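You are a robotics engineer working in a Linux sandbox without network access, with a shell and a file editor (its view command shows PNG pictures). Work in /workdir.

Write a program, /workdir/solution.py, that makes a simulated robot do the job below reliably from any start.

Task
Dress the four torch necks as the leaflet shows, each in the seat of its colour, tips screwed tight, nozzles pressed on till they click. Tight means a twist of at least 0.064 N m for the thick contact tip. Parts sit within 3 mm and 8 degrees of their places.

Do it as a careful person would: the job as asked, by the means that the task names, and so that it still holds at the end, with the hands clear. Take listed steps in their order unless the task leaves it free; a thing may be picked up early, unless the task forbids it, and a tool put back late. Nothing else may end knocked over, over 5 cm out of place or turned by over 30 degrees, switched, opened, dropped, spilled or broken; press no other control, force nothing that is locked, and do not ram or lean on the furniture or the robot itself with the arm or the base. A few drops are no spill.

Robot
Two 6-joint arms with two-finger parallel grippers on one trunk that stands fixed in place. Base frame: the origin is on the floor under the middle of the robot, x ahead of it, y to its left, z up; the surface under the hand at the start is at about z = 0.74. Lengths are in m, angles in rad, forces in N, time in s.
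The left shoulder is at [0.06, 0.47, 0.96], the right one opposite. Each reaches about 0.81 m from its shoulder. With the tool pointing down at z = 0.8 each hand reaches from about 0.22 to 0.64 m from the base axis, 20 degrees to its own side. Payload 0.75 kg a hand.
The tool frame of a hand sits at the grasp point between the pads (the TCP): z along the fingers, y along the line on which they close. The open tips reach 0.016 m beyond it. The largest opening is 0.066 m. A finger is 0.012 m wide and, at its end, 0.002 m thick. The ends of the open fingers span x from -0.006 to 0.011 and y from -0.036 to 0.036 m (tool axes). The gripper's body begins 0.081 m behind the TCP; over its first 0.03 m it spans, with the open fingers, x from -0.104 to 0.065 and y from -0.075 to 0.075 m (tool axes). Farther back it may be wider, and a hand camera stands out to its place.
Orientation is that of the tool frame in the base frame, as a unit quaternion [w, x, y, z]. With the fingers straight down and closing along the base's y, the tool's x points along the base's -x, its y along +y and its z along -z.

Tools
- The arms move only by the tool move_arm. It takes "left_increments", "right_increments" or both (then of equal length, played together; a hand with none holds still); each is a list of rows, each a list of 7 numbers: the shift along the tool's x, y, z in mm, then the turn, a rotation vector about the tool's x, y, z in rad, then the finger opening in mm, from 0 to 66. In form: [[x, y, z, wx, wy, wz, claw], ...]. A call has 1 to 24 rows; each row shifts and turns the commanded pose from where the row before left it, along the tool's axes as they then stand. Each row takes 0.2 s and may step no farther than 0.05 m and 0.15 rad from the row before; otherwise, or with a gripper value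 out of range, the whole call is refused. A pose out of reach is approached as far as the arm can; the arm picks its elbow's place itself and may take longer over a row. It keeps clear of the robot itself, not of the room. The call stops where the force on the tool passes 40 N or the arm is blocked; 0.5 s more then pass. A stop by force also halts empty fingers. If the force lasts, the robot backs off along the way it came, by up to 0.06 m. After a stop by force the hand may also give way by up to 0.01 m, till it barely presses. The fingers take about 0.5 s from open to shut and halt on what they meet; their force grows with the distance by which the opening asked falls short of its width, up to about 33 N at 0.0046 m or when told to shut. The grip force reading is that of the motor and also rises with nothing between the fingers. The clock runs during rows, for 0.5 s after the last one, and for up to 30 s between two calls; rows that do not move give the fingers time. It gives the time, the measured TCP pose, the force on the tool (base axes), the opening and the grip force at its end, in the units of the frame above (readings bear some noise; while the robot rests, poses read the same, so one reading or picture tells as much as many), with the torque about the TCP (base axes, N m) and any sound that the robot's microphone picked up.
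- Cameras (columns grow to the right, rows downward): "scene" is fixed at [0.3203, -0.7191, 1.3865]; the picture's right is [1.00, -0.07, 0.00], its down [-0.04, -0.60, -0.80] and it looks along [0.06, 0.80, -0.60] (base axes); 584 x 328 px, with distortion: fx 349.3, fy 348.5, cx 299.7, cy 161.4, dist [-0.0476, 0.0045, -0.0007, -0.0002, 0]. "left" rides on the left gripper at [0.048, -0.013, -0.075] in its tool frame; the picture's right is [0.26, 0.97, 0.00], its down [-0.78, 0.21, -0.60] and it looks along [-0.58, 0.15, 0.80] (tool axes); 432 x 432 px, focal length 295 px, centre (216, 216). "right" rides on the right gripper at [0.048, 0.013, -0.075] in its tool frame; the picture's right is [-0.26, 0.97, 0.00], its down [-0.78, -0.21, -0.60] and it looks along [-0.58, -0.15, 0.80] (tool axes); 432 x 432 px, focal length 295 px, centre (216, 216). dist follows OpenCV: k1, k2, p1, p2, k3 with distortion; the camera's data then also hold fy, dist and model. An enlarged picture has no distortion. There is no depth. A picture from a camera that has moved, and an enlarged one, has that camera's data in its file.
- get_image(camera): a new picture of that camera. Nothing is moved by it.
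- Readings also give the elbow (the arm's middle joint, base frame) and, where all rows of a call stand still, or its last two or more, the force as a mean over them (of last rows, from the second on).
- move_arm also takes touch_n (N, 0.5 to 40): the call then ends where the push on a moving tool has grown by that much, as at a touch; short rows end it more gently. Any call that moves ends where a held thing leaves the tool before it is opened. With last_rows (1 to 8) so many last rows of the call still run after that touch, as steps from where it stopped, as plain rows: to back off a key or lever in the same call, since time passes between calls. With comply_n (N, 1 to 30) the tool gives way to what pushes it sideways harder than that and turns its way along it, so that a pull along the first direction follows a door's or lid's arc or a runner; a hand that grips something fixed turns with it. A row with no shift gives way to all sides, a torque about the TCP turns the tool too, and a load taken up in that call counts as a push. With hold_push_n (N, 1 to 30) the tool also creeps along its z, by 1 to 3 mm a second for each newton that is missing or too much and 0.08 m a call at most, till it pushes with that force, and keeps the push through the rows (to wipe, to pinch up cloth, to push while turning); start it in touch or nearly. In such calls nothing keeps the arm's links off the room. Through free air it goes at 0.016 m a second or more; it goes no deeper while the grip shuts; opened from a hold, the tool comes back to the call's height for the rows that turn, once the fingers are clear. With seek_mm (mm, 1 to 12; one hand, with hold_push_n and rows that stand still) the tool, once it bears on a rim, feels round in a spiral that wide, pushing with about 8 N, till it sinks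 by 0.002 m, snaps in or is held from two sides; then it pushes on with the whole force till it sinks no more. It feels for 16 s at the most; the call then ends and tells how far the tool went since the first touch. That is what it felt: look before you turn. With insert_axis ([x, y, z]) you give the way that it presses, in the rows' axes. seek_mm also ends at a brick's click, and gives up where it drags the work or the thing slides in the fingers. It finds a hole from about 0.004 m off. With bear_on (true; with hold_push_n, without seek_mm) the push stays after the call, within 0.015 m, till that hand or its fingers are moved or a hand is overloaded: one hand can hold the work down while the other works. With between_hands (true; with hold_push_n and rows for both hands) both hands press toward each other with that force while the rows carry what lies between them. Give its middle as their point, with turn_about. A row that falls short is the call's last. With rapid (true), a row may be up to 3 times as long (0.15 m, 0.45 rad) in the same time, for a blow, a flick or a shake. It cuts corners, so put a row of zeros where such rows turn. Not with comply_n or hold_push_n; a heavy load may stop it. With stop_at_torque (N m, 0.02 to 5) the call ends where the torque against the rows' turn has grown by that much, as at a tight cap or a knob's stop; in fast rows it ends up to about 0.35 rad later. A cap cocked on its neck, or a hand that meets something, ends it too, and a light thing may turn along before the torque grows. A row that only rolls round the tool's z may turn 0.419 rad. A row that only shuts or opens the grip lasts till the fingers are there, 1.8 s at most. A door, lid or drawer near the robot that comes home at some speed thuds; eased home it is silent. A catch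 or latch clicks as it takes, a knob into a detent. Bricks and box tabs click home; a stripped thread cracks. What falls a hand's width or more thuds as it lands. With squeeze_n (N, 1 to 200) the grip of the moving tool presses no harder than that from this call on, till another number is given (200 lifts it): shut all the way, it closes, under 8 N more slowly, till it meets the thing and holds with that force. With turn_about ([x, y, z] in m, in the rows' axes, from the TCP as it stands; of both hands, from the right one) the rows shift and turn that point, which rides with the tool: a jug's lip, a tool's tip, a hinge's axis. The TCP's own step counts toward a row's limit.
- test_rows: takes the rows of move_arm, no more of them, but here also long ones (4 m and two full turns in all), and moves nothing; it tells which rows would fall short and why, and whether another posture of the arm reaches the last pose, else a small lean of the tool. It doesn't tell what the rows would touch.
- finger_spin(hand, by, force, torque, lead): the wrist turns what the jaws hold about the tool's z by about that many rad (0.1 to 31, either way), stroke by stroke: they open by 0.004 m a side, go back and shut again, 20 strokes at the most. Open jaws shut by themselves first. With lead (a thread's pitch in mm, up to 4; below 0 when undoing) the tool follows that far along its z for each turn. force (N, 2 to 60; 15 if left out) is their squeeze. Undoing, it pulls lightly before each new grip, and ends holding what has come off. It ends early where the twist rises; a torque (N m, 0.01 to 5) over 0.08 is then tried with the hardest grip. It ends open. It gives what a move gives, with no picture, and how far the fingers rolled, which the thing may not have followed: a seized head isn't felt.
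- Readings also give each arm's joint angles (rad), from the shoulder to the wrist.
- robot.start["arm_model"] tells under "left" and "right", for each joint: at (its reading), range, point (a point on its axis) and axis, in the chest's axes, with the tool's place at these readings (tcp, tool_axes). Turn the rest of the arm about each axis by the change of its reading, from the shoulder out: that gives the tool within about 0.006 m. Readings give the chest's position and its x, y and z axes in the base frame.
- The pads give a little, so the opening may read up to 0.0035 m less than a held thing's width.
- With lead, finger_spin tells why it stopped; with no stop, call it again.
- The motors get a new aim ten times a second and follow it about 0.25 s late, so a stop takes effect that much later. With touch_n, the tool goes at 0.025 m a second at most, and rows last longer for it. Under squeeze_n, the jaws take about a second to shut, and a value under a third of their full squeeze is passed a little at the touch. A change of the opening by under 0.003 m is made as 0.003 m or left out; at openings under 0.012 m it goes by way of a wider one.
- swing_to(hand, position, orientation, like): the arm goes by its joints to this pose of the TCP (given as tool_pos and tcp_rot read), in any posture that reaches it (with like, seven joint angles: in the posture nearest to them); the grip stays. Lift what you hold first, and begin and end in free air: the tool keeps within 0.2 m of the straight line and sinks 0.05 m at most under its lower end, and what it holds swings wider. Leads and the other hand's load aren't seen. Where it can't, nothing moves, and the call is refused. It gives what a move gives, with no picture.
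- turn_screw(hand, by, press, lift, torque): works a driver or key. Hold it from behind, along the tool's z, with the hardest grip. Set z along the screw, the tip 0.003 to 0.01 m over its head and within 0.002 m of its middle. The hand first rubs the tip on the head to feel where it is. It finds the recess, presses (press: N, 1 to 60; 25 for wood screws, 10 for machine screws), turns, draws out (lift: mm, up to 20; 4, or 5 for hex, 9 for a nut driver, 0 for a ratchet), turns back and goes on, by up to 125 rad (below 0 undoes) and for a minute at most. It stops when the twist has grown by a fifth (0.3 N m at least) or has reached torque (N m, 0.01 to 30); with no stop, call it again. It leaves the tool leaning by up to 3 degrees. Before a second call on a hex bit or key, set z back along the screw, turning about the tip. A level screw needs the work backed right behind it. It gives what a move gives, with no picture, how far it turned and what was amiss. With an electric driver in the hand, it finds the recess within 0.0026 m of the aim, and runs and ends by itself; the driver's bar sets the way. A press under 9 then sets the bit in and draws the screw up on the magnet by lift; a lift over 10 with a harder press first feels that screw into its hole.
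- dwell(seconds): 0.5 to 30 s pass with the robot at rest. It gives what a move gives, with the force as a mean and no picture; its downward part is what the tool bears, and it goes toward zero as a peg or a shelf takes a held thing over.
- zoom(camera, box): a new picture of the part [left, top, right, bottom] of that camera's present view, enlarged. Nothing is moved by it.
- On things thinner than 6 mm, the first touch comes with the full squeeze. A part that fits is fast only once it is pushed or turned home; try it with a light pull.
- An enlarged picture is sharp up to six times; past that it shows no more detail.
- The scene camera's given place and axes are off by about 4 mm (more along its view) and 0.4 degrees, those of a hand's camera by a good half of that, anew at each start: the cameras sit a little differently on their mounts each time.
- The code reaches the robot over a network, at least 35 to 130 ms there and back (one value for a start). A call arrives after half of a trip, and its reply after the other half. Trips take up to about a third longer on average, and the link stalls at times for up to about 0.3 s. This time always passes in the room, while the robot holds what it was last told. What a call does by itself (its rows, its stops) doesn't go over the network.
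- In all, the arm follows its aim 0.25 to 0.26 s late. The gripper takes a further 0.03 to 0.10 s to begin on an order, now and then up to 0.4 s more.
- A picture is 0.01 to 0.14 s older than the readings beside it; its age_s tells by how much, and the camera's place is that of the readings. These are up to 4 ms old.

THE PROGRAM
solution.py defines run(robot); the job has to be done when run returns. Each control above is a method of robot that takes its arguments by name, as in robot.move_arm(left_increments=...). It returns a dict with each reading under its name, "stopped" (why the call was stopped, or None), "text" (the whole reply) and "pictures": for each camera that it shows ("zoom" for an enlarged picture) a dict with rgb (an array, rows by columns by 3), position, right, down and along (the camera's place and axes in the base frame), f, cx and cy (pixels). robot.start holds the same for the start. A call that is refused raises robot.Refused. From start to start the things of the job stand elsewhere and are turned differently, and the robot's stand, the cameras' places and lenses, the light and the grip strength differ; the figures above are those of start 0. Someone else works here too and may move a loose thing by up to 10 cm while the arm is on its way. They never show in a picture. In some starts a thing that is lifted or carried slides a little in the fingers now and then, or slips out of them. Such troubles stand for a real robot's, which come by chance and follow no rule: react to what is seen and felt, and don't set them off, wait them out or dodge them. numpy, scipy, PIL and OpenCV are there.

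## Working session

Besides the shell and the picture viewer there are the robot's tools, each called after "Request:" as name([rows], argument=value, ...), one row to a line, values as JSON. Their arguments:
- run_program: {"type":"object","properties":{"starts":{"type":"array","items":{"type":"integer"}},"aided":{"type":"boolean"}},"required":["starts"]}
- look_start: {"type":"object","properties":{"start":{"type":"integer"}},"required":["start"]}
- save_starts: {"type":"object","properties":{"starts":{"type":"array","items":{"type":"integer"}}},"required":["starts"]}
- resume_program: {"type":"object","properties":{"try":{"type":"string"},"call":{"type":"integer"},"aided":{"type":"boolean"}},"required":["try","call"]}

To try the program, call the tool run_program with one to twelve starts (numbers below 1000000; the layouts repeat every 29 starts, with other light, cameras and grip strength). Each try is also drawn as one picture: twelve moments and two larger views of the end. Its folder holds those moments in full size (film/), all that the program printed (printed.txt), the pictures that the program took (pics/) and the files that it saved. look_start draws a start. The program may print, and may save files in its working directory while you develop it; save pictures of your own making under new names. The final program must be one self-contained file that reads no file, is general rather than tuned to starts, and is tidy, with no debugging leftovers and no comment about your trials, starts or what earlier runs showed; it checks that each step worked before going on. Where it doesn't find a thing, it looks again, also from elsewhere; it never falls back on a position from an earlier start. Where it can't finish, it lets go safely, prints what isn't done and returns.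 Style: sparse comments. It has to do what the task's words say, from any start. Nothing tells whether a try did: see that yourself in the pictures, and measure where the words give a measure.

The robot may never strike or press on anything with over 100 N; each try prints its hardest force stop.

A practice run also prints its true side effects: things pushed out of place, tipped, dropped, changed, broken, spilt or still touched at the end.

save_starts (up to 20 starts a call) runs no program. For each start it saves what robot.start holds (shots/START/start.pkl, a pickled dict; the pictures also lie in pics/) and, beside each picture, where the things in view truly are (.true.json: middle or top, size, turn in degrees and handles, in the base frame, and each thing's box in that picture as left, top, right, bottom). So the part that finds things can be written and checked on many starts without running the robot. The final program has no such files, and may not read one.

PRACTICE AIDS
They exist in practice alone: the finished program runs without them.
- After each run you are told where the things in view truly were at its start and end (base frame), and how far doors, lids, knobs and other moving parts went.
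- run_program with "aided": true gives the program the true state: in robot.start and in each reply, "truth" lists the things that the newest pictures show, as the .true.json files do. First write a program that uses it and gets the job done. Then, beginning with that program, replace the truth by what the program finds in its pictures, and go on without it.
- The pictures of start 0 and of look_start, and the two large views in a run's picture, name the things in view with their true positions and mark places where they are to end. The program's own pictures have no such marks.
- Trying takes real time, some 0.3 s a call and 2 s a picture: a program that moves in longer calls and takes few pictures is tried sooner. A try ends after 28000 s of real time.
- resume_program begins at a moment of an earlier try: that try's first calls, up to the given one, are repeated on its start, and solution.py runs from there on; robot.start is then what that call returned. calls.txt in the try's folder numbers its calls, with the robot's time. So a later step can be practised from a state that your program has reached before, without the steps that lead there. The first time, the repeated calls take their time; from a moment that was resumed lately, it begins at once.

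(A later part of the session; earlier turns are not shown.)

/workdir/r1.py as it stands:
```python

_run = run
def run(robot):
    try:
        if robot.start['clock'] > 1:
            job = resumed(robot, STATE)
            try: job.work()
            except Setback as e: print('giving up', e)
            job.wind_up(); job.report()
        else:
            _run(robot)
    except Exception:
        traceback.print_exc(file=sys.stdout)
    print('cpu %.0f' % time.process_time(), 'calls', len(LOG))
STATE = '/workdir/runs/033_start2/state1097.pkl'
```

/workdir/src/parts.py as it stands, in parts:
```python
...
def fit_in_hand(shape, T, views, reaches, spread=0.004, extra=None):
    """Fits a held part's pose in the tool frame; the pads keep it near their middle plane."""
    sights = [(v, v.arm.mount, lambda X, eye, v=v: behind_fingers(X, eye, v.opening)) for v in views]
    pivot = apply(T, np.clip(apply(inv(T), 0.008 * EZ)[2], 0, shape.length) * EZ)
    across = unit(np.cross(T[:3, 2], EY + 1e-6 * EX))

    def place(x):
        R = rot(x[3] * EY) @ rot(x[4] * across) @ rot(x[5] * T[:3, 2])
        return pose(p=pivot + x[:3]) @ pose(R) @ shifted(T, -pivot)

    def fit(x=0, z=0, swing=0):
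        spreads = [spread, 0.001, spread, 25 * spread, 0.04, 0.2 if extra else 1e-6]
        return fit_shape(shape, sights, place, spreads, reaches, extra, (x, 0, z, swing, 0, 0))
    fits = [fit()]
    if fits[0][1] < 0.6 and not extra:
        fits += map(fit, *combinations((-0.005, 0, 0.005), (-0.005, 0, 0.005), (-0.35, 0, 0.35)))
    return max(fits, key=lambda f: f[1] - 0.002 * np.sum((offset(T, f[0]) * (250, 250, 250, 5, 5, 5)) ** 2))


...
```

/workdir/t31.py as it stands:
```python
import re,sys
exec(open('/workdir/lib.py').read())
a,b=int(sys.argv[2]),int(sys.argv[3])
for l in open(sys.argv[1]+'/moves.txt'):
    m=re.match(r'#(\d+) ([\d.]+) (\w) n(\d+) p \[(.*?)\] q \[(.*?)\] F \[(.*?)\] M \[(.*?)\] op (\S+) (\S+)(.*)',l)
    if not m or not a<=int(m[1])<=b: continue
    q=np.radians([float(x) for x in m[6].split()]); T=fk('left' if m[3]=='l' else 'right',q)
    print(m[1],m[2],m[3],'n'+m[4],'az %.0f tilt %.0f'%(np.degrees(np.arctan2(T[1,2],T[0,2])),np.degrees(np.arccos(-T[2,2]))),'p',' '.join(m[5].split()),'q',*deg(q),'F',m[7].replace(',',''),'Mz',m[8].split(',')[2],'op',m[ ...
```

View /workdir/v/a.jpg

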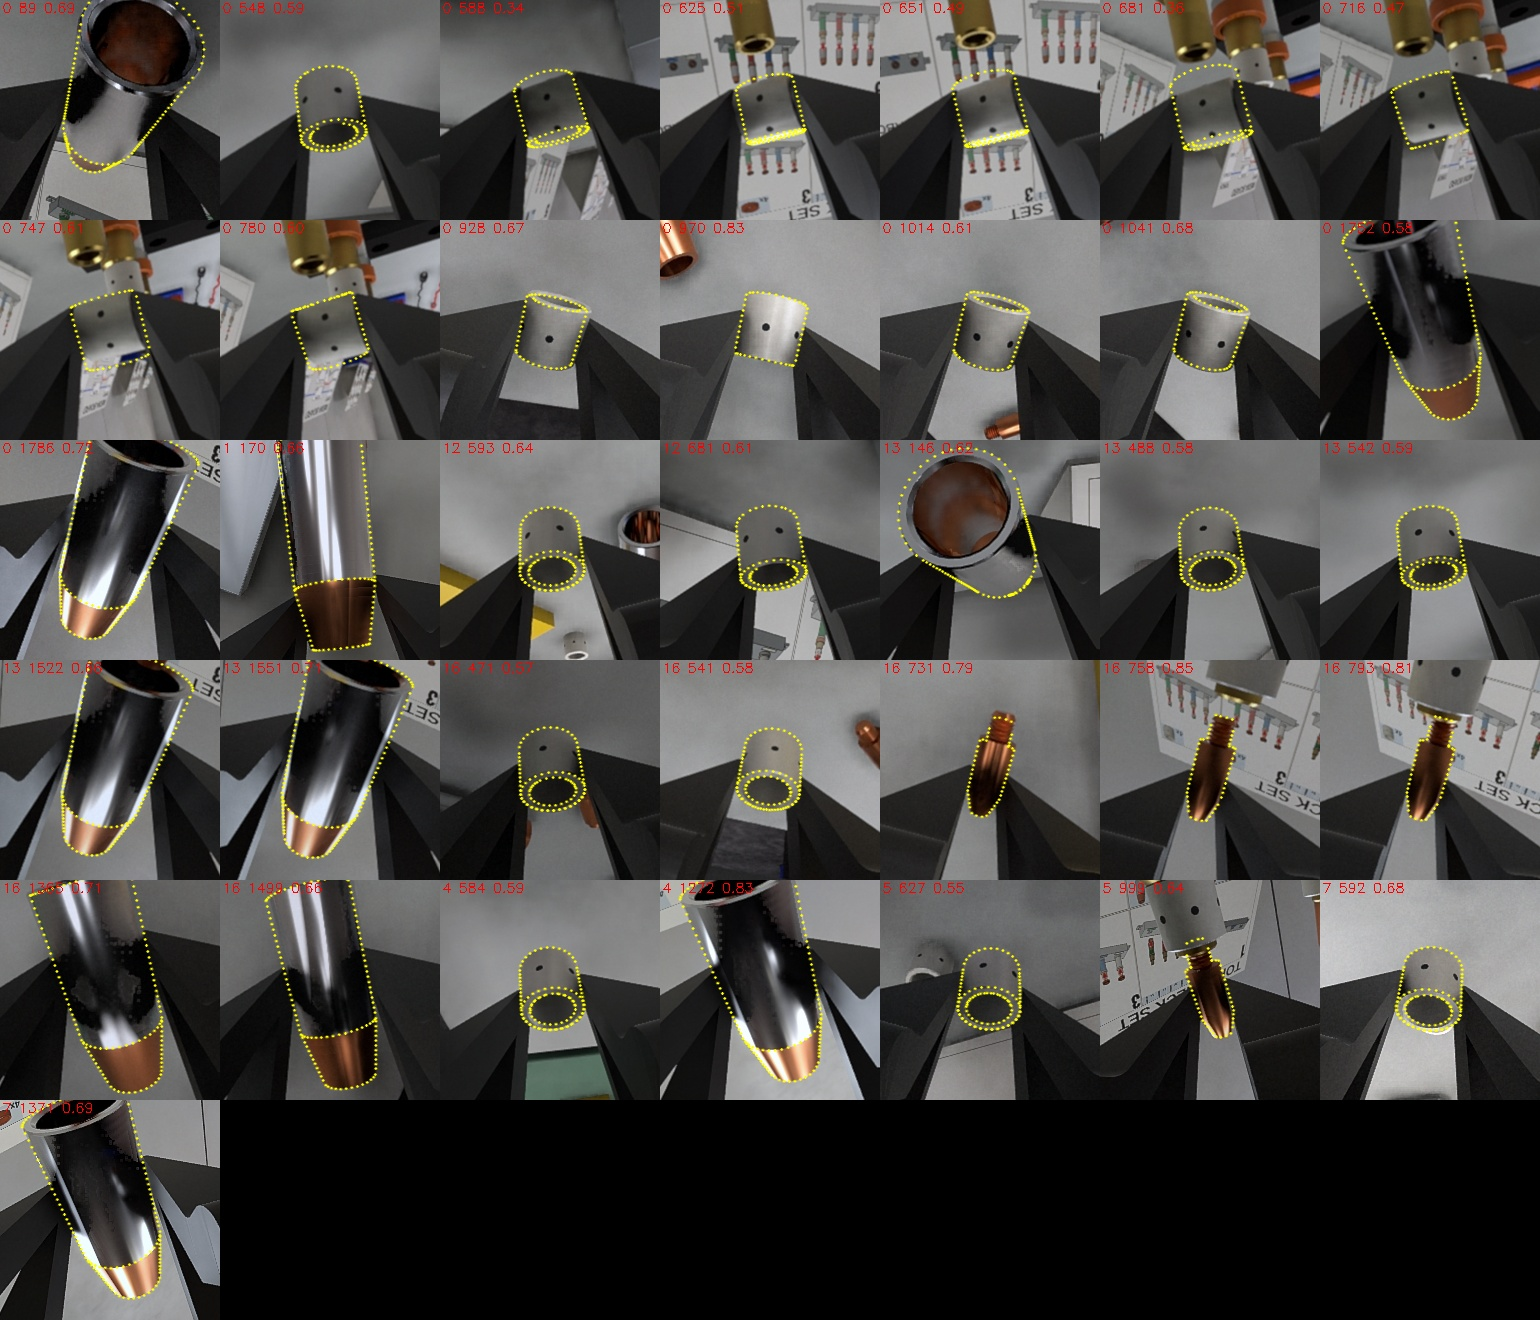

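```bash
cd /workdir && sed -i 's/if fits\[0\]\[1\] < 0.6 and not extra/if fits[0][1] < 0.75 and not extra/' src/parts.py && grep -E 'TAKE nozzle|DRAG|SETBACK|width|SURVEY' runs/038_start16/notes.txt | awk -F'[# ]' '$2>1290' | cut -c1-190; python t31.py runs/038_start16 1382 1392 | cut -c1-170; echo; grep -E 'TAKE nozzle|DRAG|SETBACK|width' runs/038_start7/notes.txt | awk -F'[# ]' '$2<200' | cut -c1-190;  python t31.py runs/038_start7 128 138 | cut -c1-170
```

```text
#1349 2225 TAKE nozzle [-118. -239.  754.] right cost 0.0 tilt 10 az 170 op 35 skew 0.0 q [42 38 94  8 58 48]
#1364 2253   width 26.7
#1381 2272 TAKE nozzle [  92. -289.  754.] right cost 0.0 tilt 8 az 26 op 35 skew 0.0 q [ 26  55  61  -1  61 -47]
#1391 2289 !! SETBACK stopped in row 4 (right hand): the held thing left the tool; the commanded pose is now the measured one < send follow glide take fetch
#1393 2291   width 26.2
#1393 2291 TAKE nozzle [  92. -289.  754.] right cost 0.0 tilt 8 az 27 op 35 skew 0.0 q [ 26  55  61  -1  61 -47]
#1395 2293 !! SETBACK the nozzle is not where it was seen < lose refit reach_for take fetch
#1395 2293   width 26.2
#1459 2386 SURVEY [('n', -219, -259), ('n', -92, -157)] leaflet [167.  43.]
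#1459 2386 TAKE nozzle [ -92. -157.  754.] right cost 0.0 tilt 8 az 70 op 35 skew 0.0 q [ 48  43  85   3  49 -72]
#1467 2398   width 26.2
#1484 2418 TAKE nozzle [-219. -259.  754.] right cost 0.0 tilt 23 az -71 op 35 skew 0.0 q [ 63  33 108 -21  60 -45]
#1498 2435   width 25.4
#1505 2446 !! SETBACK stopped in row 3 (right hand): the held thing left the tool; the commanded pose is now the measured one < send follow glide put next_part
#1558 2519 SURVEY [('n', 270, -320), ('n', 141, 149)] leaflet [167.  43.]
#1558 2519 TAKE nozzle [141. 149. 754.] left cost 0.0 tilt 23 az -46 op 35 skew 0.0 q [ -22   53   69  -13   36 -162]
#1569 2536 !! SETBACK stopped in row 1 (left hand): the force on the tool passed its limit at 40 N (the readings are from after the stop); the commanded pose is now the measured one < send g
#1569 2536   width 10.8
#1571 2538 TAKE nozzle [140. 148. 754.] left cost 0.0 tilt 22 az -33 op 35 skew 0.0 q [ -24   52   70   -5   34 -167]
#1582 2549   width 26.5
#1606 2578 DRAG nozzle [ 270. -320.  754.] right cost 4.9 tilt 63 az 0 op 0 skew 0.0 q [ 21  65  57  78 -14 -66] from [ 281. -351.  773.] to [ 218. -344.  750.]
#1671 2686 SURVEY [('n', 246, -318)] leaflet [167.  43.]
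#1671 2686 DRAG nozzle [ 246. -318.  754.] right cost 3.8 tilt 47 az 15 op 0 skew 0.0 q [ 20  63  51 -10  23  43] from [ 261. -317.  772.] to [ 198. -322.  749.]
#1696 2735 SURVEY [('n', 152, -331)] leaflet [167.  43.]
#1696 2735 TAKE nozzle [ 152. -331.  754.] right cost 0.4 tilt 18 az 36 op 34 skew 0.0 q [ 19  56  59   6  51 -47]
#1706 2752   width 27.0
#1721 2771 TAKE nozzle [-226.  -88.  754.] left cost 0.0 tilt 10 az -121 op 35 skew 0.0 q [ -67   45   80  -10   46 -119]
#1733 2790   width 26.5
1382 2279.0 r n23 az 6 tilt 4 p 85.6 -296. 795.1 q 26 50 63 -2 64 -46 F -3.2 -1.9 1.4 Mz  -0.02 op 0.0556 0.1   
1384 2280.4 r n2 az 6 tilt 4 p 85.4 -295.8 794.8 q 26 50 63 -2 64 -46 F -0.1 -1.4 1.8 Mz  0.05 op 0.0394 0.0  : 200 
1385 2281.6 r n3 az 8 tilt 4 p 87.4 -289.8 772.6 q 27 53 62 -2 61 -46 F -7.1 -3.2 1.6 Mz  -0.06 op 0.0394 0.1   
1386 2282.6 r n2 az 9 tilt 5 p 90.1 -290.2 774.2 q 27 53 62 -2 61 -46 F 0.0 1.1 -1.3 Mz  -0.01 op 0.0394 0.1   
1387 2283.5 r n2 az 7 tilt 4 p 88.3 -291.8 773.1 q 27 53 62 -2 62 -46 F 5.3 2.4 -2.2 Mz  0.01 op 0.0394 0.0   
1388 2284.5 r n2 az 9 tilt 4 p 89.8 -291.6 774.6 q 26 53 62 -2 62 -47 F -1.1 0.0 -0.3 Mz  -0.09 op 0.0394 0.1   
1389 2285.5 r n2 az 6 tilt 4 p 91.3 -291.3 760.3 q 26 55 61 -2 61 -47 F -8.0 -3.7 1.9 Mz  0.03 op 0.0394 0.0   
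1390 2286.6 r n2 az 5 tilt 4 p 92.1 -291.1 760.3 q 26 55 60 -2 61 -46 F -8.0 -4.0 2.8 Mz  0.0 op 0.0262 33.0  : 200 
1391 2288.6 r n4 az 10 tilt 4 p 91.5 -291.9 801.1 q 26 50 61 -1 65 -47 F -0.5 -0.1 0.0 Mz  -0.01 op 0.0 25.7   stopped in row 4 (right hand): the held thing left the too
1392 2289.8 r n2 az 10 tilt 4 p 91.8 -291.7 801.2 q 26 50 61 -1 65 -46 F -1.9 -0.2 0.1 Mz  0.0 op 0.0416 0.0  : 200 

#76 124 TAKE nozzle [ 77.  49. 754.] left cost 2.2 tilt 34 az -17 op 51 skew -0.7 q [-40  62  50  22  37 -55]
#88 178   width 26.9
#98 194 TAKE nozzle [ 214. -289.  754.] right cost 0.8 tilt 44 az 20 op 34 skew 0.0 q [ 16  62  57   7  17 -11]
#110 213   width 27.4
#125 238 TAKE nozzle [  65. -102.  754.] right cost 2.9 tilt 28 az 51 op 51 skew -0.7 q [36 64 46 10 42 -4]
#137 269 !! SETBACK stopped in row 3 (right hand): the held thing left the tool; the commanded pose is now the measured one < send follow glide take relocate
#139 272   width 27.2
#147 294   width 19.0
#158 308 TAKE nozzle [  65. -101.  754.] right cost 2.9 tilt 28 az 50 op 51 skew -0.7 q [36 64 45  9 42 -3]
#160 327 !! SETBACK the nozzle is not where it was seen < lose refit reach_for take relocate
#160 327   width 19.0
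#179 358 DRAG nozzle [  53. -109.  754.] right cost 3.5 tilt 26 az 45 op 0 skew 0.0 q [36 53 62  6 38 15] from [  49. -109.  769.] to [  92. -109.  746.]
128 258.3 r n2 az 49 tilt 29 p 61.3 -94.4 800.6 q 35 56 54 10 42 -5 F -6.9 -4.6 1.7 Mz  0.06 op 0.0549 0.0  : 200 
129 259.5 r n3 az 49 tilt 30 p 67.1 -85.3 776.3 q 36 61 49 10 41 -3 F -8.9 -6.6 2.0 Mz  0.07 op 0.0549 0.0   
130 260.5 r n2 az 48 tilt 29 p 69.5 -87.3 777.6 q 36 61 49 9 42 -3 F 3.5 2.2 -2.4 Mz  -0.03 op 0.0549 0.1   
131 261.6 r n2 az 49 tilt 30 p 68.7 -85.7 778.2 q 36 61 49 10 42 -3 F 0.8 -0.1 -0.3 Mz  -0.07 op 0.0549 0.1   
132 262.6 r n2 az 49 tilt 30 p 68.4 -85.3 778.2 q 36 61 49 10 42 -3 F 4.3 3.4 -0.5 Mz  0.02 op 0.0549 0.1   
133 263.6 r n2 az 48 tilt 30 p 72. -80.3 765.6 q 36 64 45 9 42 -3 F -9.5 -7.1 2.4 Mz  0.04 op 0.0549 0.1   
134 264.8 r n2 az 48 tilt 30 p 73.4 -80.5 765.8 q 36 64 45 9 42 -2 F 1.4 0.9 1.6 Mz  0.05 op 0.0549 0.1   
135 265.8 r n2 az 48 tilt 30 p 72.2 -81.1 764.9 q 36 64 45 9 42 -3 F 5.2 5.3 -2.5 Mz  -0.01 op 0.0549 0.0   
136 267.5 r n2 az 46 tilt 30 p 83. -89.4 769.4 q 35 64 45 9 42 -3 F 10.1 3.9 -3.2 Mz  0.26 op 0.0272 23.9  : 200 
137 269.2 r n3 az 49 tilt 30 p 70.9 -78. 804.6 q 36 60 45 9 46 -2 F 2.7 2.5 0.7 Mz  -0.02 op 0.0 18.5   stopped in row 3 (right hand): the held thing left the too
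138 270.4 r n2 az 48 tilt 30 p 71.4 -78.6 804.4 q 36 60 45 8 46 -1 F 3.1 2.2 0.0 Mz  -0.01 op 0.0426 0.0  : 200 
```

```bash
cd /workdir && ./mk r1.py
```

```text
(no output)
```

Request:
run_program(starts=[12,2,3,6,8,9,10,11,14,15,17,18])

```text
start 12: the program ran to its end; ended at 3019 s after 1678 calls; force stops 2, the hardest at 40 N; side effects: none; picture: runs/041_start12/film.png
truly, at the start (base frame, m): white torch neck middle [0.5, 0.265, 0.811], turned -70.0 degrees; insulator ring middle [0.331, 0.199, 0.745], turned -124.0 degrees; gas diffuser middle [0.584, -0.16, 0.749], turned -42.0 degrees; blue torch neck middle [0.36, 0.265, 0.811], turned -125.0 degrees; insulator ring middle [0.368, 0.061, 0.745], turned -148.0 degrees; gas diffuser middle [0.594, 0.084, 0.749], turned -30.0 degrees; red torch neck middle [0.57, 0.265, 0.811], turned -30.0 degrees; insulator ring middle [0.423, -0.146, 0.745], turned 71.0 degrees; gas diffuser middle [0.298, -0.02, 0.749], turned -70.0 degrees; green torch neck middle [0.43, 0.265, 0.811], turned -90.0 degrees; insulator ring middle [0.29, -0.142, 0.745], turned 150.0 degrees; gas diffuser middle [0.414, 0.157, 0.749], turned 55.0 degrees; thick contact tip middle [0.426, -0.289, 0.746], turned 147.0 degrees; wide gas nozzle middle [0.501, -0.24, 0.754], turned -55.0 degrees; thick contact tip middle [0.354, -0.177, 0.746], turned -71.0 degrees; wide gas nozzle middle [0.509, -0.196, 0.754], turned 132.0 degrees
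truly, at the end (base frame, m): white torch neck middle [0.525, 0.128, 0.819], turned -91.0 degrees; insulator ring middle [0.525, 0.056, 0.842], turned 125.0 degrees; gas diffuser middle [0.525, -0.016, 0.873], turned -14.0 degrees; blue torch neck middle [0.525, 0.056, 0.819], turned -92.0 degrees; insulator ring middle [0.525, 0.128, 0.842], turned -146.0 degrees; red torch neck middle [0.525, -0.016, 0.819], turned -90.0 degrees; green torch neck middle [0.525, -0.088, 0.819], turned 90.0 degrees; insulator ring middle [0.526, -0.016, 0.842], turned -2.0 degrees; gas diffuser middle [0.525, 0.056, 0.873], turned 143.0 degrees; wide gas nozzle middle [0.497, -0.244, 0.754], turned -144.0 degrees; thick contact tip middle [0.525, 0.056, 0.895], turned -176.0 degrees; wide gas nozzle middle [0.526, -0.015, 0.881], turned -109.0 degrees; thick contact tip middle [0.525, -0.016, 0.895], turned -74.0 degrees; wide gas nozzle middle [0.525, 0.128, 0.88], turned 99.0 degrees; wide gas nozzle middle [0.525, -0.088, 0.88], turned -138.0 degrees; yellow roll box middle [0.335, -0.44, 0.755], turned -82.0 degrees
setback: stopped in row 1 (right hand): the force on the tool passed its limit at 40 N (the readings are from after the stop); the commanded pose is now the measured one
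setback: stopped in row 3 (right hand): the force on the tool passed its limit at 40 N (the readings are from after the stop); the commanded pose is now the measured one
setback: the hand does not get to the tip
setback: the tip is not where it was seen
setback: there is no free spot for the tip
setback: the hand does not get to the nozzle
setback: the hand does not get to the nozzle
setback: the hand does not get to the nozzle
setback: the hand does not get to the nozzle
setback: the hand does not get to the nozzle
setback: the hand does not get to the nozzle
setback: the hand does not get to the nozzle
setback: the hand does not get to the nozzle
giving up: the hand does not get to the nozzle
Not done: the nozzle on the blue seat
cpu 188 calls 1678

start 2: the program ran to its end; ended at 2489 s after 1311 calls; force stops 0; side effects: none; picture: runs/041_start2/film.png
truly, at the start (base frame, m): white torch neck middle [0.45, 0.265, 0.811], turned -70.0 degrees; insulator ring middle [0.294, 0.054, 0.745], turned 19.0 degrees; gas diffuser middle [0.309, -0.252, 0.749], turned -55.0 degrees; blue torch neck middle [0.31, 0.265, 0.811], turned -125.0 degrees; insulator ring middle [0.415, 0.007, 0.745], turned -100.0 degrees; gas diffuser middle [0.325, -0.311, 0.749], turned 38.0 degrees; red torch neck middle [0.52, 0.265, 0.811], turned -30.0 degrees; insulator ring middle [0.432, 0.202, 0.745], turned -157.0 degrees; gas diffuser middle [0.412, 0.071, 0.749], turned 173.0 degrees; green torch neck middle [0.38, 0.265, 0.811], turned -90.0 degrees; insulator ring middle [0.265, -0.097, 0.745], turned -54.0 degrees; gas diffuser middle [0.266, -0.047, 0.749], turned -13.0 degrees; thick contact tip middle [0.595, 0.282, 0.746], turned -159.0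 degrees; wide gas nozzle middle [0.571, -0.047, 0.754], turned -93.0 degrees; thick contact tip middle [0.569, -0.208, 0.746], turned -33.0 degrees; wide gas nozzle middle [0.274, -0.183, 0.754], turned -88.0 degrees
truly, at the end (base frame, m): white torch neck middle [0.475, 0.128, 0.819], turned -91.0 degrees; insulator ring middle [0.475, -0.088, 0.842], turned -1.0 degrees; blue torch neck middle [0.475, 0.056, 0.819], turned 89.0 degrees; insulator ring middle [0.475, -0.016, 0.842], turned -111.0 degrees; red torch neck middle [0.475, -0.016, 0.819], turned 89.0 degrees; insulator ring middle [0.475, 0.128, 0.842], turned -93.0 degrees; green torch neck middle [0.475, -0.088, 0.819], turned 89.0 degrees; insulator ring middle [0.475, 0.056, 0.842], turned -16.0 degrees; thick contact tip middle [0.475, -0.088, 0.895], turned 165.0 degrees; wide gas nozzle middle [0.475, -0.016, 0.88], turned -128.0 degrees; thick contact tip middle [0.475, 0.056, 0.895], turned -143.0 degrees; wide gas nozzle middle [0.475, 0.056, 0.88], turned -163.0 degrees; thick contact tip middle [0.475, 0.128, 0.895], turned 88.0 degrees; wide gas nozzle middle [0.475, 0.128, 0.88], turned 125.0 degrees; wide gas nozzle middle [0.475, -0.088, 0.88], turned -135.0 degrees; yellow roll box middle [0.285, -0.44, 0.755], turned -82.0 degrees
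setback: the tip on the red seat is hard to see
All four necks are dressed.
cpu 147 calls 1311

start 3: the program ran to its end; ended at 2494 s after 1399 calls; force stops 0; side effects: none; picture: runs/041_start3/film.png
truly, at the start (base frame, m): white torch neck middle [0.5, 0.265, 0.811], turned -70.0 degrees; insulator ring middle [0.64, 0.127, 0.745], turned 4.0 degrees; gas diffuser middle [0.603, -0.168, 0.749], turned 12.0 degrees; blue torch neck middle [0.36, 0.265, 0.811], turned -125.0 degrees; insulator ring middle [0.507, 0.345, 0.745], turned -32.0 degrees; gas diffuser middle [0.34, -0.291, 0.749], turned 84.0 degrees; red torch neck middle [0.57, 0.265, 0.811], turned -30.0 degrees; insulator ring middle [0.596, 0.201, 0.745], turned 34.0 degrees; gas diffuser middle [0.344, -0.109, 0.749], turned 168.0 degrees; green torch neck middle [0.43, 0.265, 0.811], turned -90.0 degrees; insulator ring middle [0.455, 0.166, 0.745], turned 174.0 degrees; gas diffuser middle [0.461, 0.076, 0.749], turned 106.0 degrees; thick contact tip middle [0.328, 0.072, 0.746], turned 75.0 degrees; wide gas nozzle middle [0.419, -0.147, 0.754], turned 102.0 degrees; thick contact tip middle [0.291, -0.159, 0.746], turned 22.0 degrees; wide gas nozzle middle [0.639, -0.227, 0.754], turned 36.0 degrees
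truly, at the end (base frame, m): white torch neck middle [0.525, 0.128, 0.819], turned -90.0 degrees; insulator ring middle [0.525, -0.088, 0.842], turned 24.0 degrees; blue torch neck middle [0.525, 0.056, 0.819], turned -90.0 degrees; insulator ring middle [0.525, -0.016, 0.842], turned -34.0 degrees; red torch neck middle [0.525, -0.016, 0.819], turned -91.0 degrees; insulator ring middle [0.525, 0.056, 0.842], turned 57.0 degrees; green torch neck middle [0.525, -0.088, 0.819], turned 89.0 degrees; insulator ring middle [0.525, 0.128, 0.842], turned 109.0 degrees; thick contact tip middle [0.525, 0.128, 0.895], turned 144.0 degrees; wide gas nozzle middle [0.525, -0.088, 0.88], turned -140.0 degrees; thick contact tip middle [0.525, -0.088, 0.895], turned -148.0 degrees; wide gas nozzle middle [0.525, 0.056, 0.88], turned -173.0 degrees; wide gas nozzle middle [0.525, 0.128, 0.881], turned -168.0 degrees; thick contact tip middle [0.525, 0.056, 0.895], turned 154.0 degrees; wide gas nozzle middle [0.525, -0.016, 0.88], turned -155.0 degrees; yellow roll box middle [0.335, -0.44, 0.755], turned -82.0 degrees
All four necks are dressed.
cpu 95 calls 1399

start 6: the program ran to its end; ended at 322 s after 185 calls; force stops 0; side effects: tn tip1 is still touched; picture: runs/041_start6/film.png
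truly, at the start (base frame, m): white torch neck middle [0.5, 0.365, 0.811], turned -70.0 degrees; insulator ring middle [0.295, 0.425, 0.745], turned 98.0 degrees; gas diffuser middle [0.525, -0.117, 0.749], turned -36.0 degrees; blue torch neck middle [0.36, 0.365, 0.811], turned -125.0 degrees; insulator ring middle [0.45, 0.468, 0.745], turned 46.0 degrees; gas diffuser middle [0.404, -0.174, 0.749], turned 138.0 degrees; red torch neck middle [0.57, 0.365, 0.811], turned -30.0 degrees; insulator ring middle [0.617, 0.08, 0.745], turned -116.0 degrees; gas diffuser middle [0.358, -0.111, 0.749], turned 173.0 degrees; green torch neck middle [0.43, 0.365, 0.811], turned -90.0 degrees; insulator ring middle [0.366, 0.016, 0.745], turned 165.0 degrees; gas diffuser middle [0.599, 0.029, 0.749], turned 113.0 degrees; thick contact tip middle [0.427, 0.008, 0.746], turned 140.0 degrees; wide gas nozzle middle [0.464, 0.043, 0.754], turned -90.0 degrees; thick contact tip middle [0.633, -0.056, 0.746], turned 73.0 degrees; wide gas nozzle middle [0.481, -0.083, 0.754], turned -99.0 degrees
truly, at the end (base frame, m): white torch neck middle [0.5, 0.365, 0.811], turned -70.0 degrees; insulator ring middle [0.295, 0.425, 0.745], turned 98.0 degrees; blue torch neck middle [0.36, 0.365, 0.811], turned -125.0 degrees; insulator ring middle [0.45, 0.468, 0.745], turned 46.0 degrees; gas diffuser middle [0.404, -0.174, 0.749], turned 138.0 degrees; red torch neck middle [0.57, 0.365, 0.811], turned -30.0 degrees; insulator ring middle [0.33, 0.148, 0.745], turned -116.0 degrees; gas diffuser middle [0.358, -0.111, 0.749], turned 173.0 degrees; green torch neck middle [0.43, 0.365, 0.811], turned -90.0 degrees; insulator ring middle [0.366, 0.016, 0.745], turned 165.0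 degrees; gas diffuser middle [0.33, 0.048, 0.749], turned 108.0 degrees; thick contact tip middle [0.427, 0.008, 0.746], turned 140.0 degrees; wide gas nozzle middle [0.35, 0.247, 0.754], turned -91.0 degrees; thick contact tip middle [0.627, -0.058, 0.779], turned -46.0 degrees; wide gas nozzle middle [0.481, -0.083, 0.754], turned -99.0 degrees; thick contact tip middle [0.337, 0.094, 0.746], turned -2.0 degrees
setback: there is no free spot for the tip
setback: there is no free spot for the tip
setback: there is no free spot for the tip
setback: there is no free spot for the tip
setback: there is no free spot for the tip
setback: there is no free spot for the tip
setback: there is no free spot for the tip
setback: there is no free spot for the tip
setback: there is no free spot for the tip
setback: there is no free spot for the tip
setback: there is no free spot for the tip
setback: there is no free spot for the tip
setback: there is no free spot for the tip
setback: there is no free spot for the tip
setback: there is no free spot for the tip
setback: there is no free spot for the tip
giving up: there is no free spot for the tip
setback: there is no free spot for the tip
setback: there is no free spot for the tip
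setback: there is no free spot for the tip
setback: there is no free spot for the tip
Not done: the neck on the white seat, the neck on the blue seat, the neck on the red seat, the neck on the green seat, the ring on the white seat, the ring on the blue seat, the ring on the red seat, the ring on the green seat, the diffuser on the white seat, the diffuser on the blue seat, the diffuser on the red seat, the diffuser on the green seat, the tip on the white seat, the tip on the blue seat, the tip on the red seat, the tip on the green seat, the nozzle on the white seat, the nozzle on the blue seat, the nozzle on the red seat, the nozzle on the green seat
cpu 58 calls 185

start 8: the program ran to its end; ended at 2831 s after 1570 calls; force stops 0; side effects: none; picture: runs/041_start8/film.png
truly, at the start (base frame, m): white torch neck middle [0.5, 0.315, 0.811], turned -70.0 degrees; insulator ring middle [0.568, 0.437, 0.745], turned 24.0 degrees; gas diffuser middle [0.329, 0.111, 0.749], turned -51.0 degrees; blue torch neck middle [0.36, 0.315, 0.811], turned -125.0 degrees; insulator ring middle [0.377, 0.411, 0.745], turned 41.0 degrees; gas diffuser middle [0.364, 0.056, 0.749], turned 15.0 degrees; red torch neck middle [0.57, 0.315, 0.811], turned -30.0 degrees; insulator ring middle [0.594, 0.137, 0.745], turned 92.0 degrees; gas diffuser middle [0.28, 0.01, 0.749], turned -18.0 degrees; green torch neck middle [0.43, 0.315, 0.811], turned -90.0 degrees; insulator ring middle [0.583, -0.068, 0.745], turned 80.0 degrees; gas diffuser middle [0.594, 0.071, 0.749], turned -110.0 degrees; thick contact tip middle [0.454, 0.353, 0.746], turned 71.0 degrees; wide gas nozzle middle [0.376, -0.08, 0.754], turned 131.0 degrees; thick contact tip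 middle [0.344, -0.009, 0.746], turned 123.0 degrees; wide gas nozzle middle [0.391, -0.18, 0.754], turned -121.0 degrees
truly, at the end (base frame, m): white torch neck middle [0.525, 0.178, 0.819], turned -91.0 degrees; insulator ring middle [0.525, 0.106, 0.842], turned -71.0 degrees; blue torch neck middle [0.525, 0.106, 0.819], turned -92.0 degrees; insulator ring middle [0.525, 0.178, 0.842], turned 148.0 degrees; red torch neck middle [0.525, 0.034, 0.819], turned 89.0 degrees; insulator ring middle [0.525, 0.034, 0.842], turned -134.0 degrees; green torch neck middle [0.525, -0.038, 0.819], turned 89.0 degrees; insulator ring middle [0.525, -0.038, 0.842], turned -27.0 degrees; thick contact tip middle [0.525, 0.106, 0.895], turned -109.0 degrees; wide gas nozzle middle [0.525, 0.177, 0.881], turned -154.0 degrees; thick contact tip middle [0.525, -0.038, 0.895], turned -129.0 degrees; wide gas nozzle middle [0.525, 0.106, 0.88], turned -160.0 degrees; thick contact tip middle [0.525, 0.034, 0.895], turned -133.0 degrees; wide gas nozzle middle [0.525, 0.034, 0.88], turned -148.0 degrees; wide gas nozzle middle [0.525, -0.038, 0.88], turned -146.0 degrees; blue tip box middle [0.33, -0.488, 0.752], turned -96.0 degrees
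setback: the nozzle is not where it was seen
All four necks are dressed.
cpu 187 calls 1570

start 9: the program ran to its end; ended at 2767 s after 1404 calls; force stops 0; side effects: none; picture: runs/041_start9/film.png
truly, at the start (base frame, m): white torch neck middle [0.5, 0.065, 0.811], turned -70.0 degrees; insulator ring middle [0.46, -0.047, 0.745], turned -167.0 degrees; gas diffuser middle [0.416, -0.316, 0.749], turned -74.0 degrees; blue torch neck middle [0.36, 0.065, 0.811], turned -125.0 degrees; insulator ring middle [0.316, -0.01, 0.745], turned -49.0 degrees; gas diffuser middle [0.598, -0.299, 0.749], turned -29.0 degrees; red torch neck middle [0.57, 0.065, 0.811], turned -30.0 degrees; insulator ring middle [0.352, -0.266, 0.745], turned -69.0 degrees; gas diffuser middle [0.595, -0.151, 0.749], turned -33.0 degrees; green torch neck middle [0.43, 0.065, 0.811], turned -90.0 degrees; insulator ring middle [0.423, -0.391, 0.745], turned 96.0 degrees; gas diffuser middle [0.551, -0.428, 0.749], turned -10.0 degrees; thick contact tip middle [0.435, 0.156, 0.746], turned -13.0 degrees; wide gas nozzle middle [0.489, -0.483, 0.754], turned -175.0 degrees; thick contact tip middle [0.379, -0.051, 0.746], turned 120.0 degrees; wide gas nozzle middle [0.323, -0.18, 0.754], turned -171.0 degrees
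truly, at the end (base frame, m): white torch neck middle [0.525, -0.072, 0.819], turned -90.0 degrees; insulator ring middle [0.525, -0.144, 0.842], turned -155.0 degrees; blue torch neck middle [0.525, -0.144, 0.819], turned -90.0 degrees; insulator ring middle [0.525, -0.071, 0.842], turned -84.0 degrees; red torch neck middle [0.525, -0.216, 0.819], turned -90.0 degrees; insulator ring middle [0.525, -0.288, 0.842], turned 18.0 degrees; green torch neck middle [0.525, -0.288, 0.819], turned -91.0 degrees; insulator ring middle [0.526, -0.216, 0.842], turned -117.0 degrees; wide gas nozzle middle [0.525, -0.216, 0.88], turned -153.0 degrees; wide gas nozzle middle [0.525, -0.144, 0.88], turned -159.0 degrees; thick contact tip middle [0.525, -0.216, 0.895], turned -173.0 degrees; wide gas nozzle middle [0.525, -0.288, 0.88], turned -162.0 degrees; thick contact tip middle [0.525, -0.288, 0.895], turned 165.0 degrees; wide gas nozzle middle [0.526, -0.071, 0.881], turned -79.0 degrees; yellow roll box middle [0.335, -0.64, 0.755], turned -82.0 degrees; blue hose plug middle [0.295, 0.291, 0.747], turned -180.0 degrees
All four necks are dressed.
cpu 395 calls 1404

start 10: the program ran to its end; ended at 2811 s after 1550 calls; force stops 0; side effects: none; picture: runs/041_start10/film.png
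truly, at the start (base frame, m): white torch neck middle [0.45, 0.365, 0.811], turned -70.0 degrees; insulator ring middle [0.267, -0.088, 0.745], turned 29.0 degrees; gas diffuser middle [0.363, -0.187, 0.749], turned 11.0 degrees; blue torch neck middle [0.31, 0.365, 0.811], turned -125.0 degrees; insulator ring middle [0.38, 0.287, 0.745], turned -1.0 degrees; gas diffuser middle [0.301, 0.18, 0.749], turned 121.0 degrees; red torch neck middle [0.52, 0.365, 0.811], turned -30.0 degrees; insulator ring middle [0.604, 0.311, 0.745], turned -80.0 degrees; gas diffuser middle [0.332, -0.11, 0.749], turned 140.0 degrees; green torch neck middle [0.38, 0.365, 0.811], turned -90.0 degrees; insulator ring middle [0.391, 0.029, 0.745], turned 13.0 degrees; gas diffuser middle [0.606, 0.195, 0.749], turned -114.0 degrees; thick contact tip middle [0.267, 0.425, 0.746], turned 7.0 degrees; wide gas nozzle middle [0.366, -0.04, 0.754], turned -17.0 degrees; thick contact tip middle [0.441, -0.103, 0.746], turned -7.0 degrees; wide gas nozzle middle [0.577, -0.045, 0.754], turned 30.0 degrees
truly, at the end (base frame, m): white torch neck middle [0.475, 0.228, 0.819], turned -91.0 degrees; blue torch neck middle [0.475, 0.156, 0.819], turned -92.0 degrees; red torch neck middle [0.475, 0.084, 0.819], turned -90.0 degrees; insulator ring middle [0.476, 0.084, 0.842], turned -151.0 degrees; green torch neck middle [0.475, 0.012, 0.819], turned 90.0 degrees; insulator ring middle [0.475, 0.013, 0.842], turned -2.0 degrees; wide gas nozzle middle [0.475, 0.156, 0.881], turned 153.0 degrees; thick contact tip middle [0.475, 0.012, 0.895], turned -136.0 degrees; wide gas nozzle middle [0.475, 0.084, 0.881], turned -172.0 degrees; wide gas nozzle middle [0.475, 0.012, 0.881], turned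 -96.0 degrees; wide gas nozzle middle [0.475, 0.228, 0.881], turned 164.0 degrees; blue tip box middle [0.28, -0.438, 0.752], turned -96.0 degrees; orange nozzle box middle [0.375, -0.425, 0.755], turned -86.0 degrees; yellow roll box middle [0.285, -0.34, 0.755], turned -82.0 degrees; brown carton left bottom flap middle [0.313, -0.59, 0.748], turned to 0.0 degrees (shut 90.0, open 0.0); yellow hose plug middle [0.29, 0.591, 0.747], turned -180.0 degrees
truly, parts that move: brown carton left bottom flap turns from 90 (shut) to 0 (open) degrees: 0 at the start, 0 to 0 on the way, 0 at the end
setback: the hand does not get to the tip
All four necks are dressed.
cpu 247 calls 1550

start 11: the program ran to its end; ended at 2518 s after 1392 calls; force stops 0; side effects: none; picture: runs/041_start11/film.png
truly, at the start (base frame, m): white torch neck middle [0.5, 0.065, 0.811], turned -70.0 degrees; insulator ring middle [0.341, -0.029, 0.745], turned -18.0 degrees; gas diffuser middle [0.642, -0.335, 0.749], turned 22.0 degrees; blue torch neck middle [0.36, 0.065, 0.811], turned -125.0 degrees; insulator ring middle [0.619, -0.06, 0.745], turned 138.0 degrees; gas diffuser middle [0.363, -0.173, 0.749], turned 96.0 degrees; red torch neck middle [0.57, 0.065, 0.811], turned -30.0 degrees; insulator ring middle [0.593, -0.403, 0.745], turned 50.0 degrees; gas diffuser middle [0.625, -0.141, 0.749], turned 139.0 degrees; green torch neck middle [0.43, 0.065, 0.811], turned -90.0 degrees; insulator ring middle [0.419, -0.007, 0.745], turned 79.0 degrees; gas diffuser middle [0.544, -0.363, 0.749], turned -78.0 degrees; thick contact tip middle [0.285, -0.177, 0.746], turned 107.0 degrees; wide gas nozzle middle [0.401, -0.452, 0.754], turned 44.0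 degrees; thick contact tip middle [0.325, -0.121, 0.746], turned 103.0 degrees; wide gas nozzle middle [0.561, -0.482, 0.754], turned 141.0 degrees
truly, at the end (base frame, m): white torch neck middle [0.525, -0.072, 0.819], turned -90.0 degrees; insulator ring middle [0.525, -0.288, 0.842], turned -86.0 degrees; blue torch neck middle [0.525, -0.144, 0.819], turned -91.0 degrees; red torch neck middle [0.525, -0.216, 0.819], turned -91.0 degrees; insulator ring middle [0.525, -0.216, 0.842], turned 59.0 degrees; green torch neck middle [0.525, -0.288, 0.819], turned -91.0 degrees; thick contact tip middle [0.525, -0.288, 0.895], turned -171.0 degrees; wide gas nozzle middle [0.525, -0.288, 0.88], turned -150.0 degrees; wide gas nozzle middle [0.524, -0.216, 0.881], turned -154.0 degrees; wide gas nozzle middle [0.525, -0.072, 0.88], turned -149.0 degrees; yellow roll box middle [0.335, -0.64, 0.755], turned -82.0 degrees; blue tip box middle [0.33, -0.738, 0.752], turned -96.0 degrees; orange nozzle box middle [0.425, -0.725, 0.755], turned -86.0 degrees; shipping label middle [0.55, -0.685, 0.815], turned -90.0 degrees
setback: the diffuser is not where it was seen
setback: the fingers have missed the tip
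setback: stopped in row 6 (right hand): the held thing left the tool; the commanded pose is now the measured one
setback: the nozzle is not where it was seen
All four necks are dressed.
cpu 127 calls 1392

start 14: the program ran to its end; ended at 2753 s after 1492 calls; force stops 0; side effects: none; picture: runs/041_start14/film.png
truly, at the start (base frame, m): white torch neck middle [0.45, 0.315, 0.811], turned -70.0 degrees; insulator ring middle [0.402, 0.216, 0.745], turned -123.0 degrees; gas diffuser middle [0.492, -0.145, 0.749], turned 160.0 degrees; blue torch neck middle [0.31, 0.315, 0.811], turned -125.0 degrees; insulator ring middle [0.432, 0.37, 0.745], turned -149.0 degrees; gas diffuser middle [0.55, 0.027, 0.749], turned -23.0 degrees; red torch neck middle [0.52, 0.315, 0.811], turned -30.0 degrees; gas diffuser middle [0.612, -0.177, 0.749], turned -46.0 degrees; green torch neck middle [0.38, 0.315, 0.811], turned -90.0 degrees; insulator ring middle [0.343, 0.203, 0.745], turned -117.0 degrees; gas diffuser middle [0.552, 0.159, 0.749], turned 162.0 degrees; thick contact tip middle [0.581, 0.213, 0.746], turned 139.0 degrees; wide gas nozzle middle [0.545, -0.253, 0.754], turned 139.0 degrees; thick contact tip middle [0.528, 0.207, 0.746], turned -132.0 degrees; wide gas nozzle middle [0.287, -0.162, 0.754], turned -129.0 degrees; thick contact tip middle [0.329, 0.134, 0.746], turned 179.0 degrees
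truly, at the end (base frame, m): white torch neck middle [0.475, 0.178, 0.819], turned -90.0 degrees; insulator ring middle [0.475, 0.034, 0.842], turned 171.0 degrees; blue torch neck middle [0.475, 0.106, 0.819], turned -91.0 degrees; insulator ring middle [0.475, 0.178, 0.842], turned 85.0 degrees; red torch neck middle [0.475, 0.034, 0.819], turned -90.0 degrees; insulator ring middle [0.475, -0.038, 0.842], turned 118.0 degrees; green torch neck middle [0.475, -0.038, 0.819], turned 89.0 degrees; insulator ring middle [0.475, 0.106, 0.842], turned 56.0 degrees; thick contact tip middle [0.475, 0.178, 0.895], turned 138.0 degrees; wide gas nozzle middle [0.476, -0.038, 0.881], turned -138.0 degrees; thick contact tip middle [0.475, -0.038, 0.895], turned 104.0 degrees; wide gas nozzle middle [0.475, 0.106, 0.88], turned -165.0 degrees; wide gas nozzle middle [0.475, 0.178, 0.881], turned 5.0 degrees; thick contact tip middle [0.475, 0.106, 0.895], turned 137.0 degrees; wide gas nozzle middle [0.475, 0.034, 0.88], turned -175.0 degrees; blue tip box middle [0.28, -0.488, 0.752], turned -96.0 degrees
setback: stopped in row 6 (right hand): the held thing left the tool; the commanded pose is now the measured one
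setback: the diffuser is not where it was seen
setback: the nozzle is not where it was seen
All four necks are dressed.
cpu 170 calls 1492

start 15: the program ran to its end; ended at 3146 s after 1911 calls; force stops 7, the hardest at 46 N; side effects: none; picture: runs/041_start15/film.png
truly, at the start (base frame, m): white torch neck middle [0.5, 0.265, 0.811], turned -70.0 degrees; insulator ring middle [0.45, -0.104, 0.745], turned 147.0 degrees; gas diffuser middle [0.296, -0.065, 0.749], turned 113.0 degrees; blue torch neck middle [0.36, 0.265, 0.811], turned -125.0 degrees; insulator ring middle [0.614, 0.127, 0.745], turned 76.0 degrees; gas diffuser middle [0.595, -0.08, 0.749], turned 9.0 degrees; red torch neck middle [0.57, 0.265, 0.811], turned -30.0 degrees; insulator ring middle [0.422, -0.156, 0.745], turned -88.0 degrees; gas diffuser middle [0.61, -0.277, 0.749], turned 108.0 degrees; green torch neck middle [0.43, 0.265, 0.811], turned -90.0 degrees; insulator ring middle [0.558, -0.241, 0.745], turned -135.0 degrees; gas diffuser middle [0.629, -0.135, 0.749], turned -80.0 degrees; thick contact tip middle [0.337, -0.034, 0.746], turned -102.0 degrees; wide gas nozzle middle [0.295, -0.13, 0.754], turned -46.0 degrees; thick contact tip middle [0.363, -0.156, 0.746], turned -128.0 degrees; wide gas nozzle middle [0.319, -0.221, 0.754], turned -1.0 degrees
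truly, at the end (base frame, m): white torch neck middle [0.525, 0.128, 0.819], turned -91.0 degrees; insulator ring middle [0.526, -0.016, 0.842], turned 150.0 degrees; blue torch neck middle [0.525, 0.056, 0.819], turned 88.0 degrees; insulator ring middle [0.525, 0.128, 0.842], turned 158.0 degrees; red torch neck middle [0.525, -0.016, 0.819], turned -90.0 degrees; insulator ring middle [0.525, 0.056, 0.842], turned -158.0 degrees; green torch neck middle [0.525, -0.088, 0.819], turned 90.0 degrees; insulator ring middle [0.525, -0.088, 0.842], turned -155.0 degrees; wide gas nozzle middle [0.525, -0.016, 0.88], turned -168.0 degrees; thick contact tip middle [0.525, -0.088, 0.895], turned 160.0 degrees; wide gas nozzle middle [0.525, 0.056, 0.881], turned -73.0 degrees; wide gas nozzle middle [0.525, -0.088, 0.881], turned -156.0 degrees; thick contact tip middle [0.525, 0.128, 0.895], turned 141.0 degrees; wide gas nozzle middle [0.525, 0.128, 0.881], turned 163.0 degrees; yellow roll box middle [0.335, -0.44, 0.755], turned -82.0 degrees; blue tip box middle [0.33, -0.538, 0.752], turned -96.0 degrees
setback: there is no free spot for the nozzle
setback: there is no free spot for the nozzle
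setback: there is no free spot for the nozzle
setback: there is no free spot for the nozzle
setback: there is no free spot for the nozzle
setback: there is no free spot for the nozzle
setback: there is no free spot for the nozzle
setback: there is no free spot for the nozzle
setback: stopped in row 3 (right hand): the force on the tool passed its limit at 46 N (the readings are from after the stop); the commanded pose is now the measured one
setback: stopped in row 3 (right hand): the force on the tool passed its limit at 42 N (the readings are from after the stop); the commanded pose is now the measured one
setback: stopped in row 3 (right hand): the force on the tool passed its limit at 40 N (the readings are from after the stop); the commanded pose is now the measured one
setback: stopped in row 3 (right hand): the force on the tool passed its limit at 40 N (the readings are from after the stop); the commanded pose is now the measured one
setback: stopped in row 4 (right hand): the held thing left the tool; the commanded pose is now the measured one
setback: the nozzle is not where it was seen
setback: the hand does not get to the nozzle
setback: the nozzle is not where it was seen
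setback: stopped in row 3 (right hand): the force on the tool passed its limit at 40 N (the readings are from after the stop); the commanded pose is now the measured one
setback: stopped in row 1 (right hand): the force on the tool passed its limit at 42 N (the readings are from after the stop); the commanded pose is now the measured one
setback: stopped in row 2 (right hand): the force on the tool passed its limit at 40 N (the readings are from after the stop); the commanded pose is now the measured one
All four necks are dressed.
cpu 194 calls 1911

start 17: the program ran to its end; ended at 2439 s after 1327 calls; force stops 3, the hardest at 44 N; side effects: none; picture: runs/041_start17/film.png
truly, at the start (base frame, m): white torch neck middle [0.45, 0.115, 0.811], turned -70.0 degrees; insulator ring middle [0.308, -0.003, 0.745], turned 18.0 degrees; gas diffuser middle [0.37, -0.325, 0.749], turned -101.0 degrees; blue torch neck middle [0.31, 0.115, 0.811], turned -125.0 degrees; insulator ring middle [0.573, -0.154, 0.745], turned -27.0 degrees; gas diffuser middle [0.289, -0.263, 0.749], turned -158.0 degrees; red torch neck middle [0.52, 0.115, 0.811], turned -30.0 degrees; insulator ring middle [0.557, -0.048, 0.745], turned -104.0 degrees; gas diffuser middle [0.404, -0.124, 0.749], turned 54.0 degrees; green torch neck middle [0.38, 0.115, 0.811], turned -90.0 degrees; insulator ring middle [0.573, -0.219, 0.745], turned 77.0 degrees; gas diffuser middle [0.676, -0.467, 0.749], turned 74.0 degrees; thick contact tip middle [0.47, 0.212, 0.746], turned -179.0 degrees; wide gas nozzle middle [0.412, -0.2, 0.754], turned -116.0 degrees; thick contact tip middle [0.557, -0.103, 0.746], turned 90.0 degrees; wide gas nozzle middle [0.296,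 -0.172, 0.754], turned -1.0 degrees
truly, at the end (base frame, m): white torch neck middle [0.475, -0.022, 0.819], turned -92.0 degrees; insulator ring middle [0.475, -0.166, 0.842], turned -3.0 degrees; gas diffuser middle [0.475, -0.166, 0.873], turned 31.0 degrees; blue torch neck middle [0.475, -0.094, 0.819], turned 90.0 degrees; insulator ring middle [0.475, -0.094, 0.842], turned -36.0 degrees; gas diffuser middle [0.475, -0.238, 0.873], turned 63.0 degrees; red torch neck middle [0.475, -0.166, 0.819], turned -90.0 degrees; gas diffuser middle [0.475, -0.022, 0.873], turned 60.0 degrees; insulator ring middle [0.475, -0.022, 0.842], turned -38.0 degrees; gas diffuser middle [0.475, -0.094, 0.873], turned 118.0 degrees; thick contact tip middle [0.475, -0.022, 0.895], turned 135.0 degrees; wide gas nozzle middle [0.497, -0.443, 0.754], turned -91.0 degrees; thick contact tip middle [0.475, -0.166, 0.895], turned -148.0 degrees; thick contact tip middle [0.418, -0.39, 0.746], turned 85.0 degrees; wide gas nozzle middle [0.567, -0.376, 0.754], turned 130.0 degrees; thick contact tip middle [0.475, -0.094, 0.895], turned -77.0 degrees
setback: the tip is not where it was seen
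setback: the foot of the red neck cannot be made out
setback: stopped in row 2 (right hand): the force on the tool passed its limit at 44 N (the readings are from after the stop); the commanded pose is now the measured one
setback: stopped in row 3 (right hand): the force on the tool passed its limit at 40 N (the readings are from after the stop); the commanded pose is now the measured one
setback: stopped in row 1 (right hand): the force on the tool passed its limit at 40 N (the readings are from after the stop); the commanded pose is now the measured one
setback: the tip on the red seat is hard to see
setback: the tip on the red seat is hard to see
setback: the tip on the red seat is hard to see
setback: the tip on the red seat is hard to see
setback: the tip on the red seat is hard to see
setback: the tip on the red seat is hard to see
setback: the tip on the red seat is hard to see
giving up: the tip on the red seat is hard to see
Not done: the tip on the red seat, the tip on the green seat, the nozzle on the white seat, the nozzle on the blue seat, the nozzle on the red seat, the nozzle on the green seat
cpu 200 calls 1327

start 18: the program ran to its end; ended at 2389 s after 1305 calls; force stops 0; side effects: none; picture: runs/041_start18/film.png
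truly, at the start (base frame, m): white torch neck middle [0.5, 0.065, 0.811], turned -70.0 degrees; insulator ring middle [0.471, -0.001, 0.745], turned 145.0 degrees; gas diffuser middle [0.594, -0.369, 0.749], turned -2.0 degrees; blue torch neck middle [0.36, 0.065, 0.811], turned -125.0 degrees; insulator ring middle [0.468, -0.057, 0.745], turned -56.0 degrees; gas diffuser middle [0.422, -0.355, 0.749], turned -64.0 degrees; red torch neck middle [0.57, 0.065, 0.811], turned -30.0 degrees; insulator ring middle [0.35, -0.155, 0.745], turned -84.0 degrees; gas diffuser middle [0.603, -0.197, 0.749], turned -86.0 degrees; green torch neck middle [0.43, 0.065, 0.811], turned -90.0 degrees; insulator ring middle [0.314, -0.245, 0.745], turned 12.0 degrees; gas diffuser middle [0.636, -0.342, 0.749], turned 114.0 degrees; thick contact tip middle [0.447, -0.18, 0.746], turned -60.0 degrees; wide gas nozzle middle [0.302, -0.388, 0.754], turned -11.0 degrees; thick contact tip middle [0.485, -0.366, 0.746], turned -67.0 degrees; wide gas nozzle middle [0.402, -0.412, 0.754], turned 180.0 degrees
truly, at the end (base frame, m): white torch neck middle [0.525, -0.072, 0.819], turned -91.0 degrees; insulator ring middle [0.525, -0.144, 0.842], turned 157.0 degrees; insulator ring middle [0.525, -0.072, 0.842], turned -46.0 degrees; red torch neck middle [0.525, -0.216, 0.819], turned -91.0 degrees; green torch neck middle [0.525, -0.288, 0.819], turned -91.0 degrees; insulator ring middle [0.525, -0.288, 0.842], turned -155.0 degrees; thick contact tip middle [0.525, -0.288, 0.895], turned -66.0 degrees; wide gas nozzle middle [0.525, -0.144, 0.88], turned -162.0 degrees; wide gas nozzle middle [0.525, -0.288, 0.88], turned -160.0 degrees; thick contact tip middle [0.525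, -0.072, 0.895], turned -131.0 degrees; wide gas nozzle middle [0.525, -0.072, 0.881], turned -178.0 degrees; wide gas nozzle middle [0.525, -0.216, 0.881], turned -157.0 degrees; yellow roll box middle [0.335, -0.64, 0.755], turned -82.0 degrees; blue hose plug middle [0.295, 0.29, 0.747], turned -180.0 degrees; yellow hose plug middle [0.34, 0.29, 0.747], turned -180.0 degrees; red hose plug middle [0.385, 0.29, 0.747], turned -180.0 degrees
All four necks are dressed.
cpu 106 calls 1305
```

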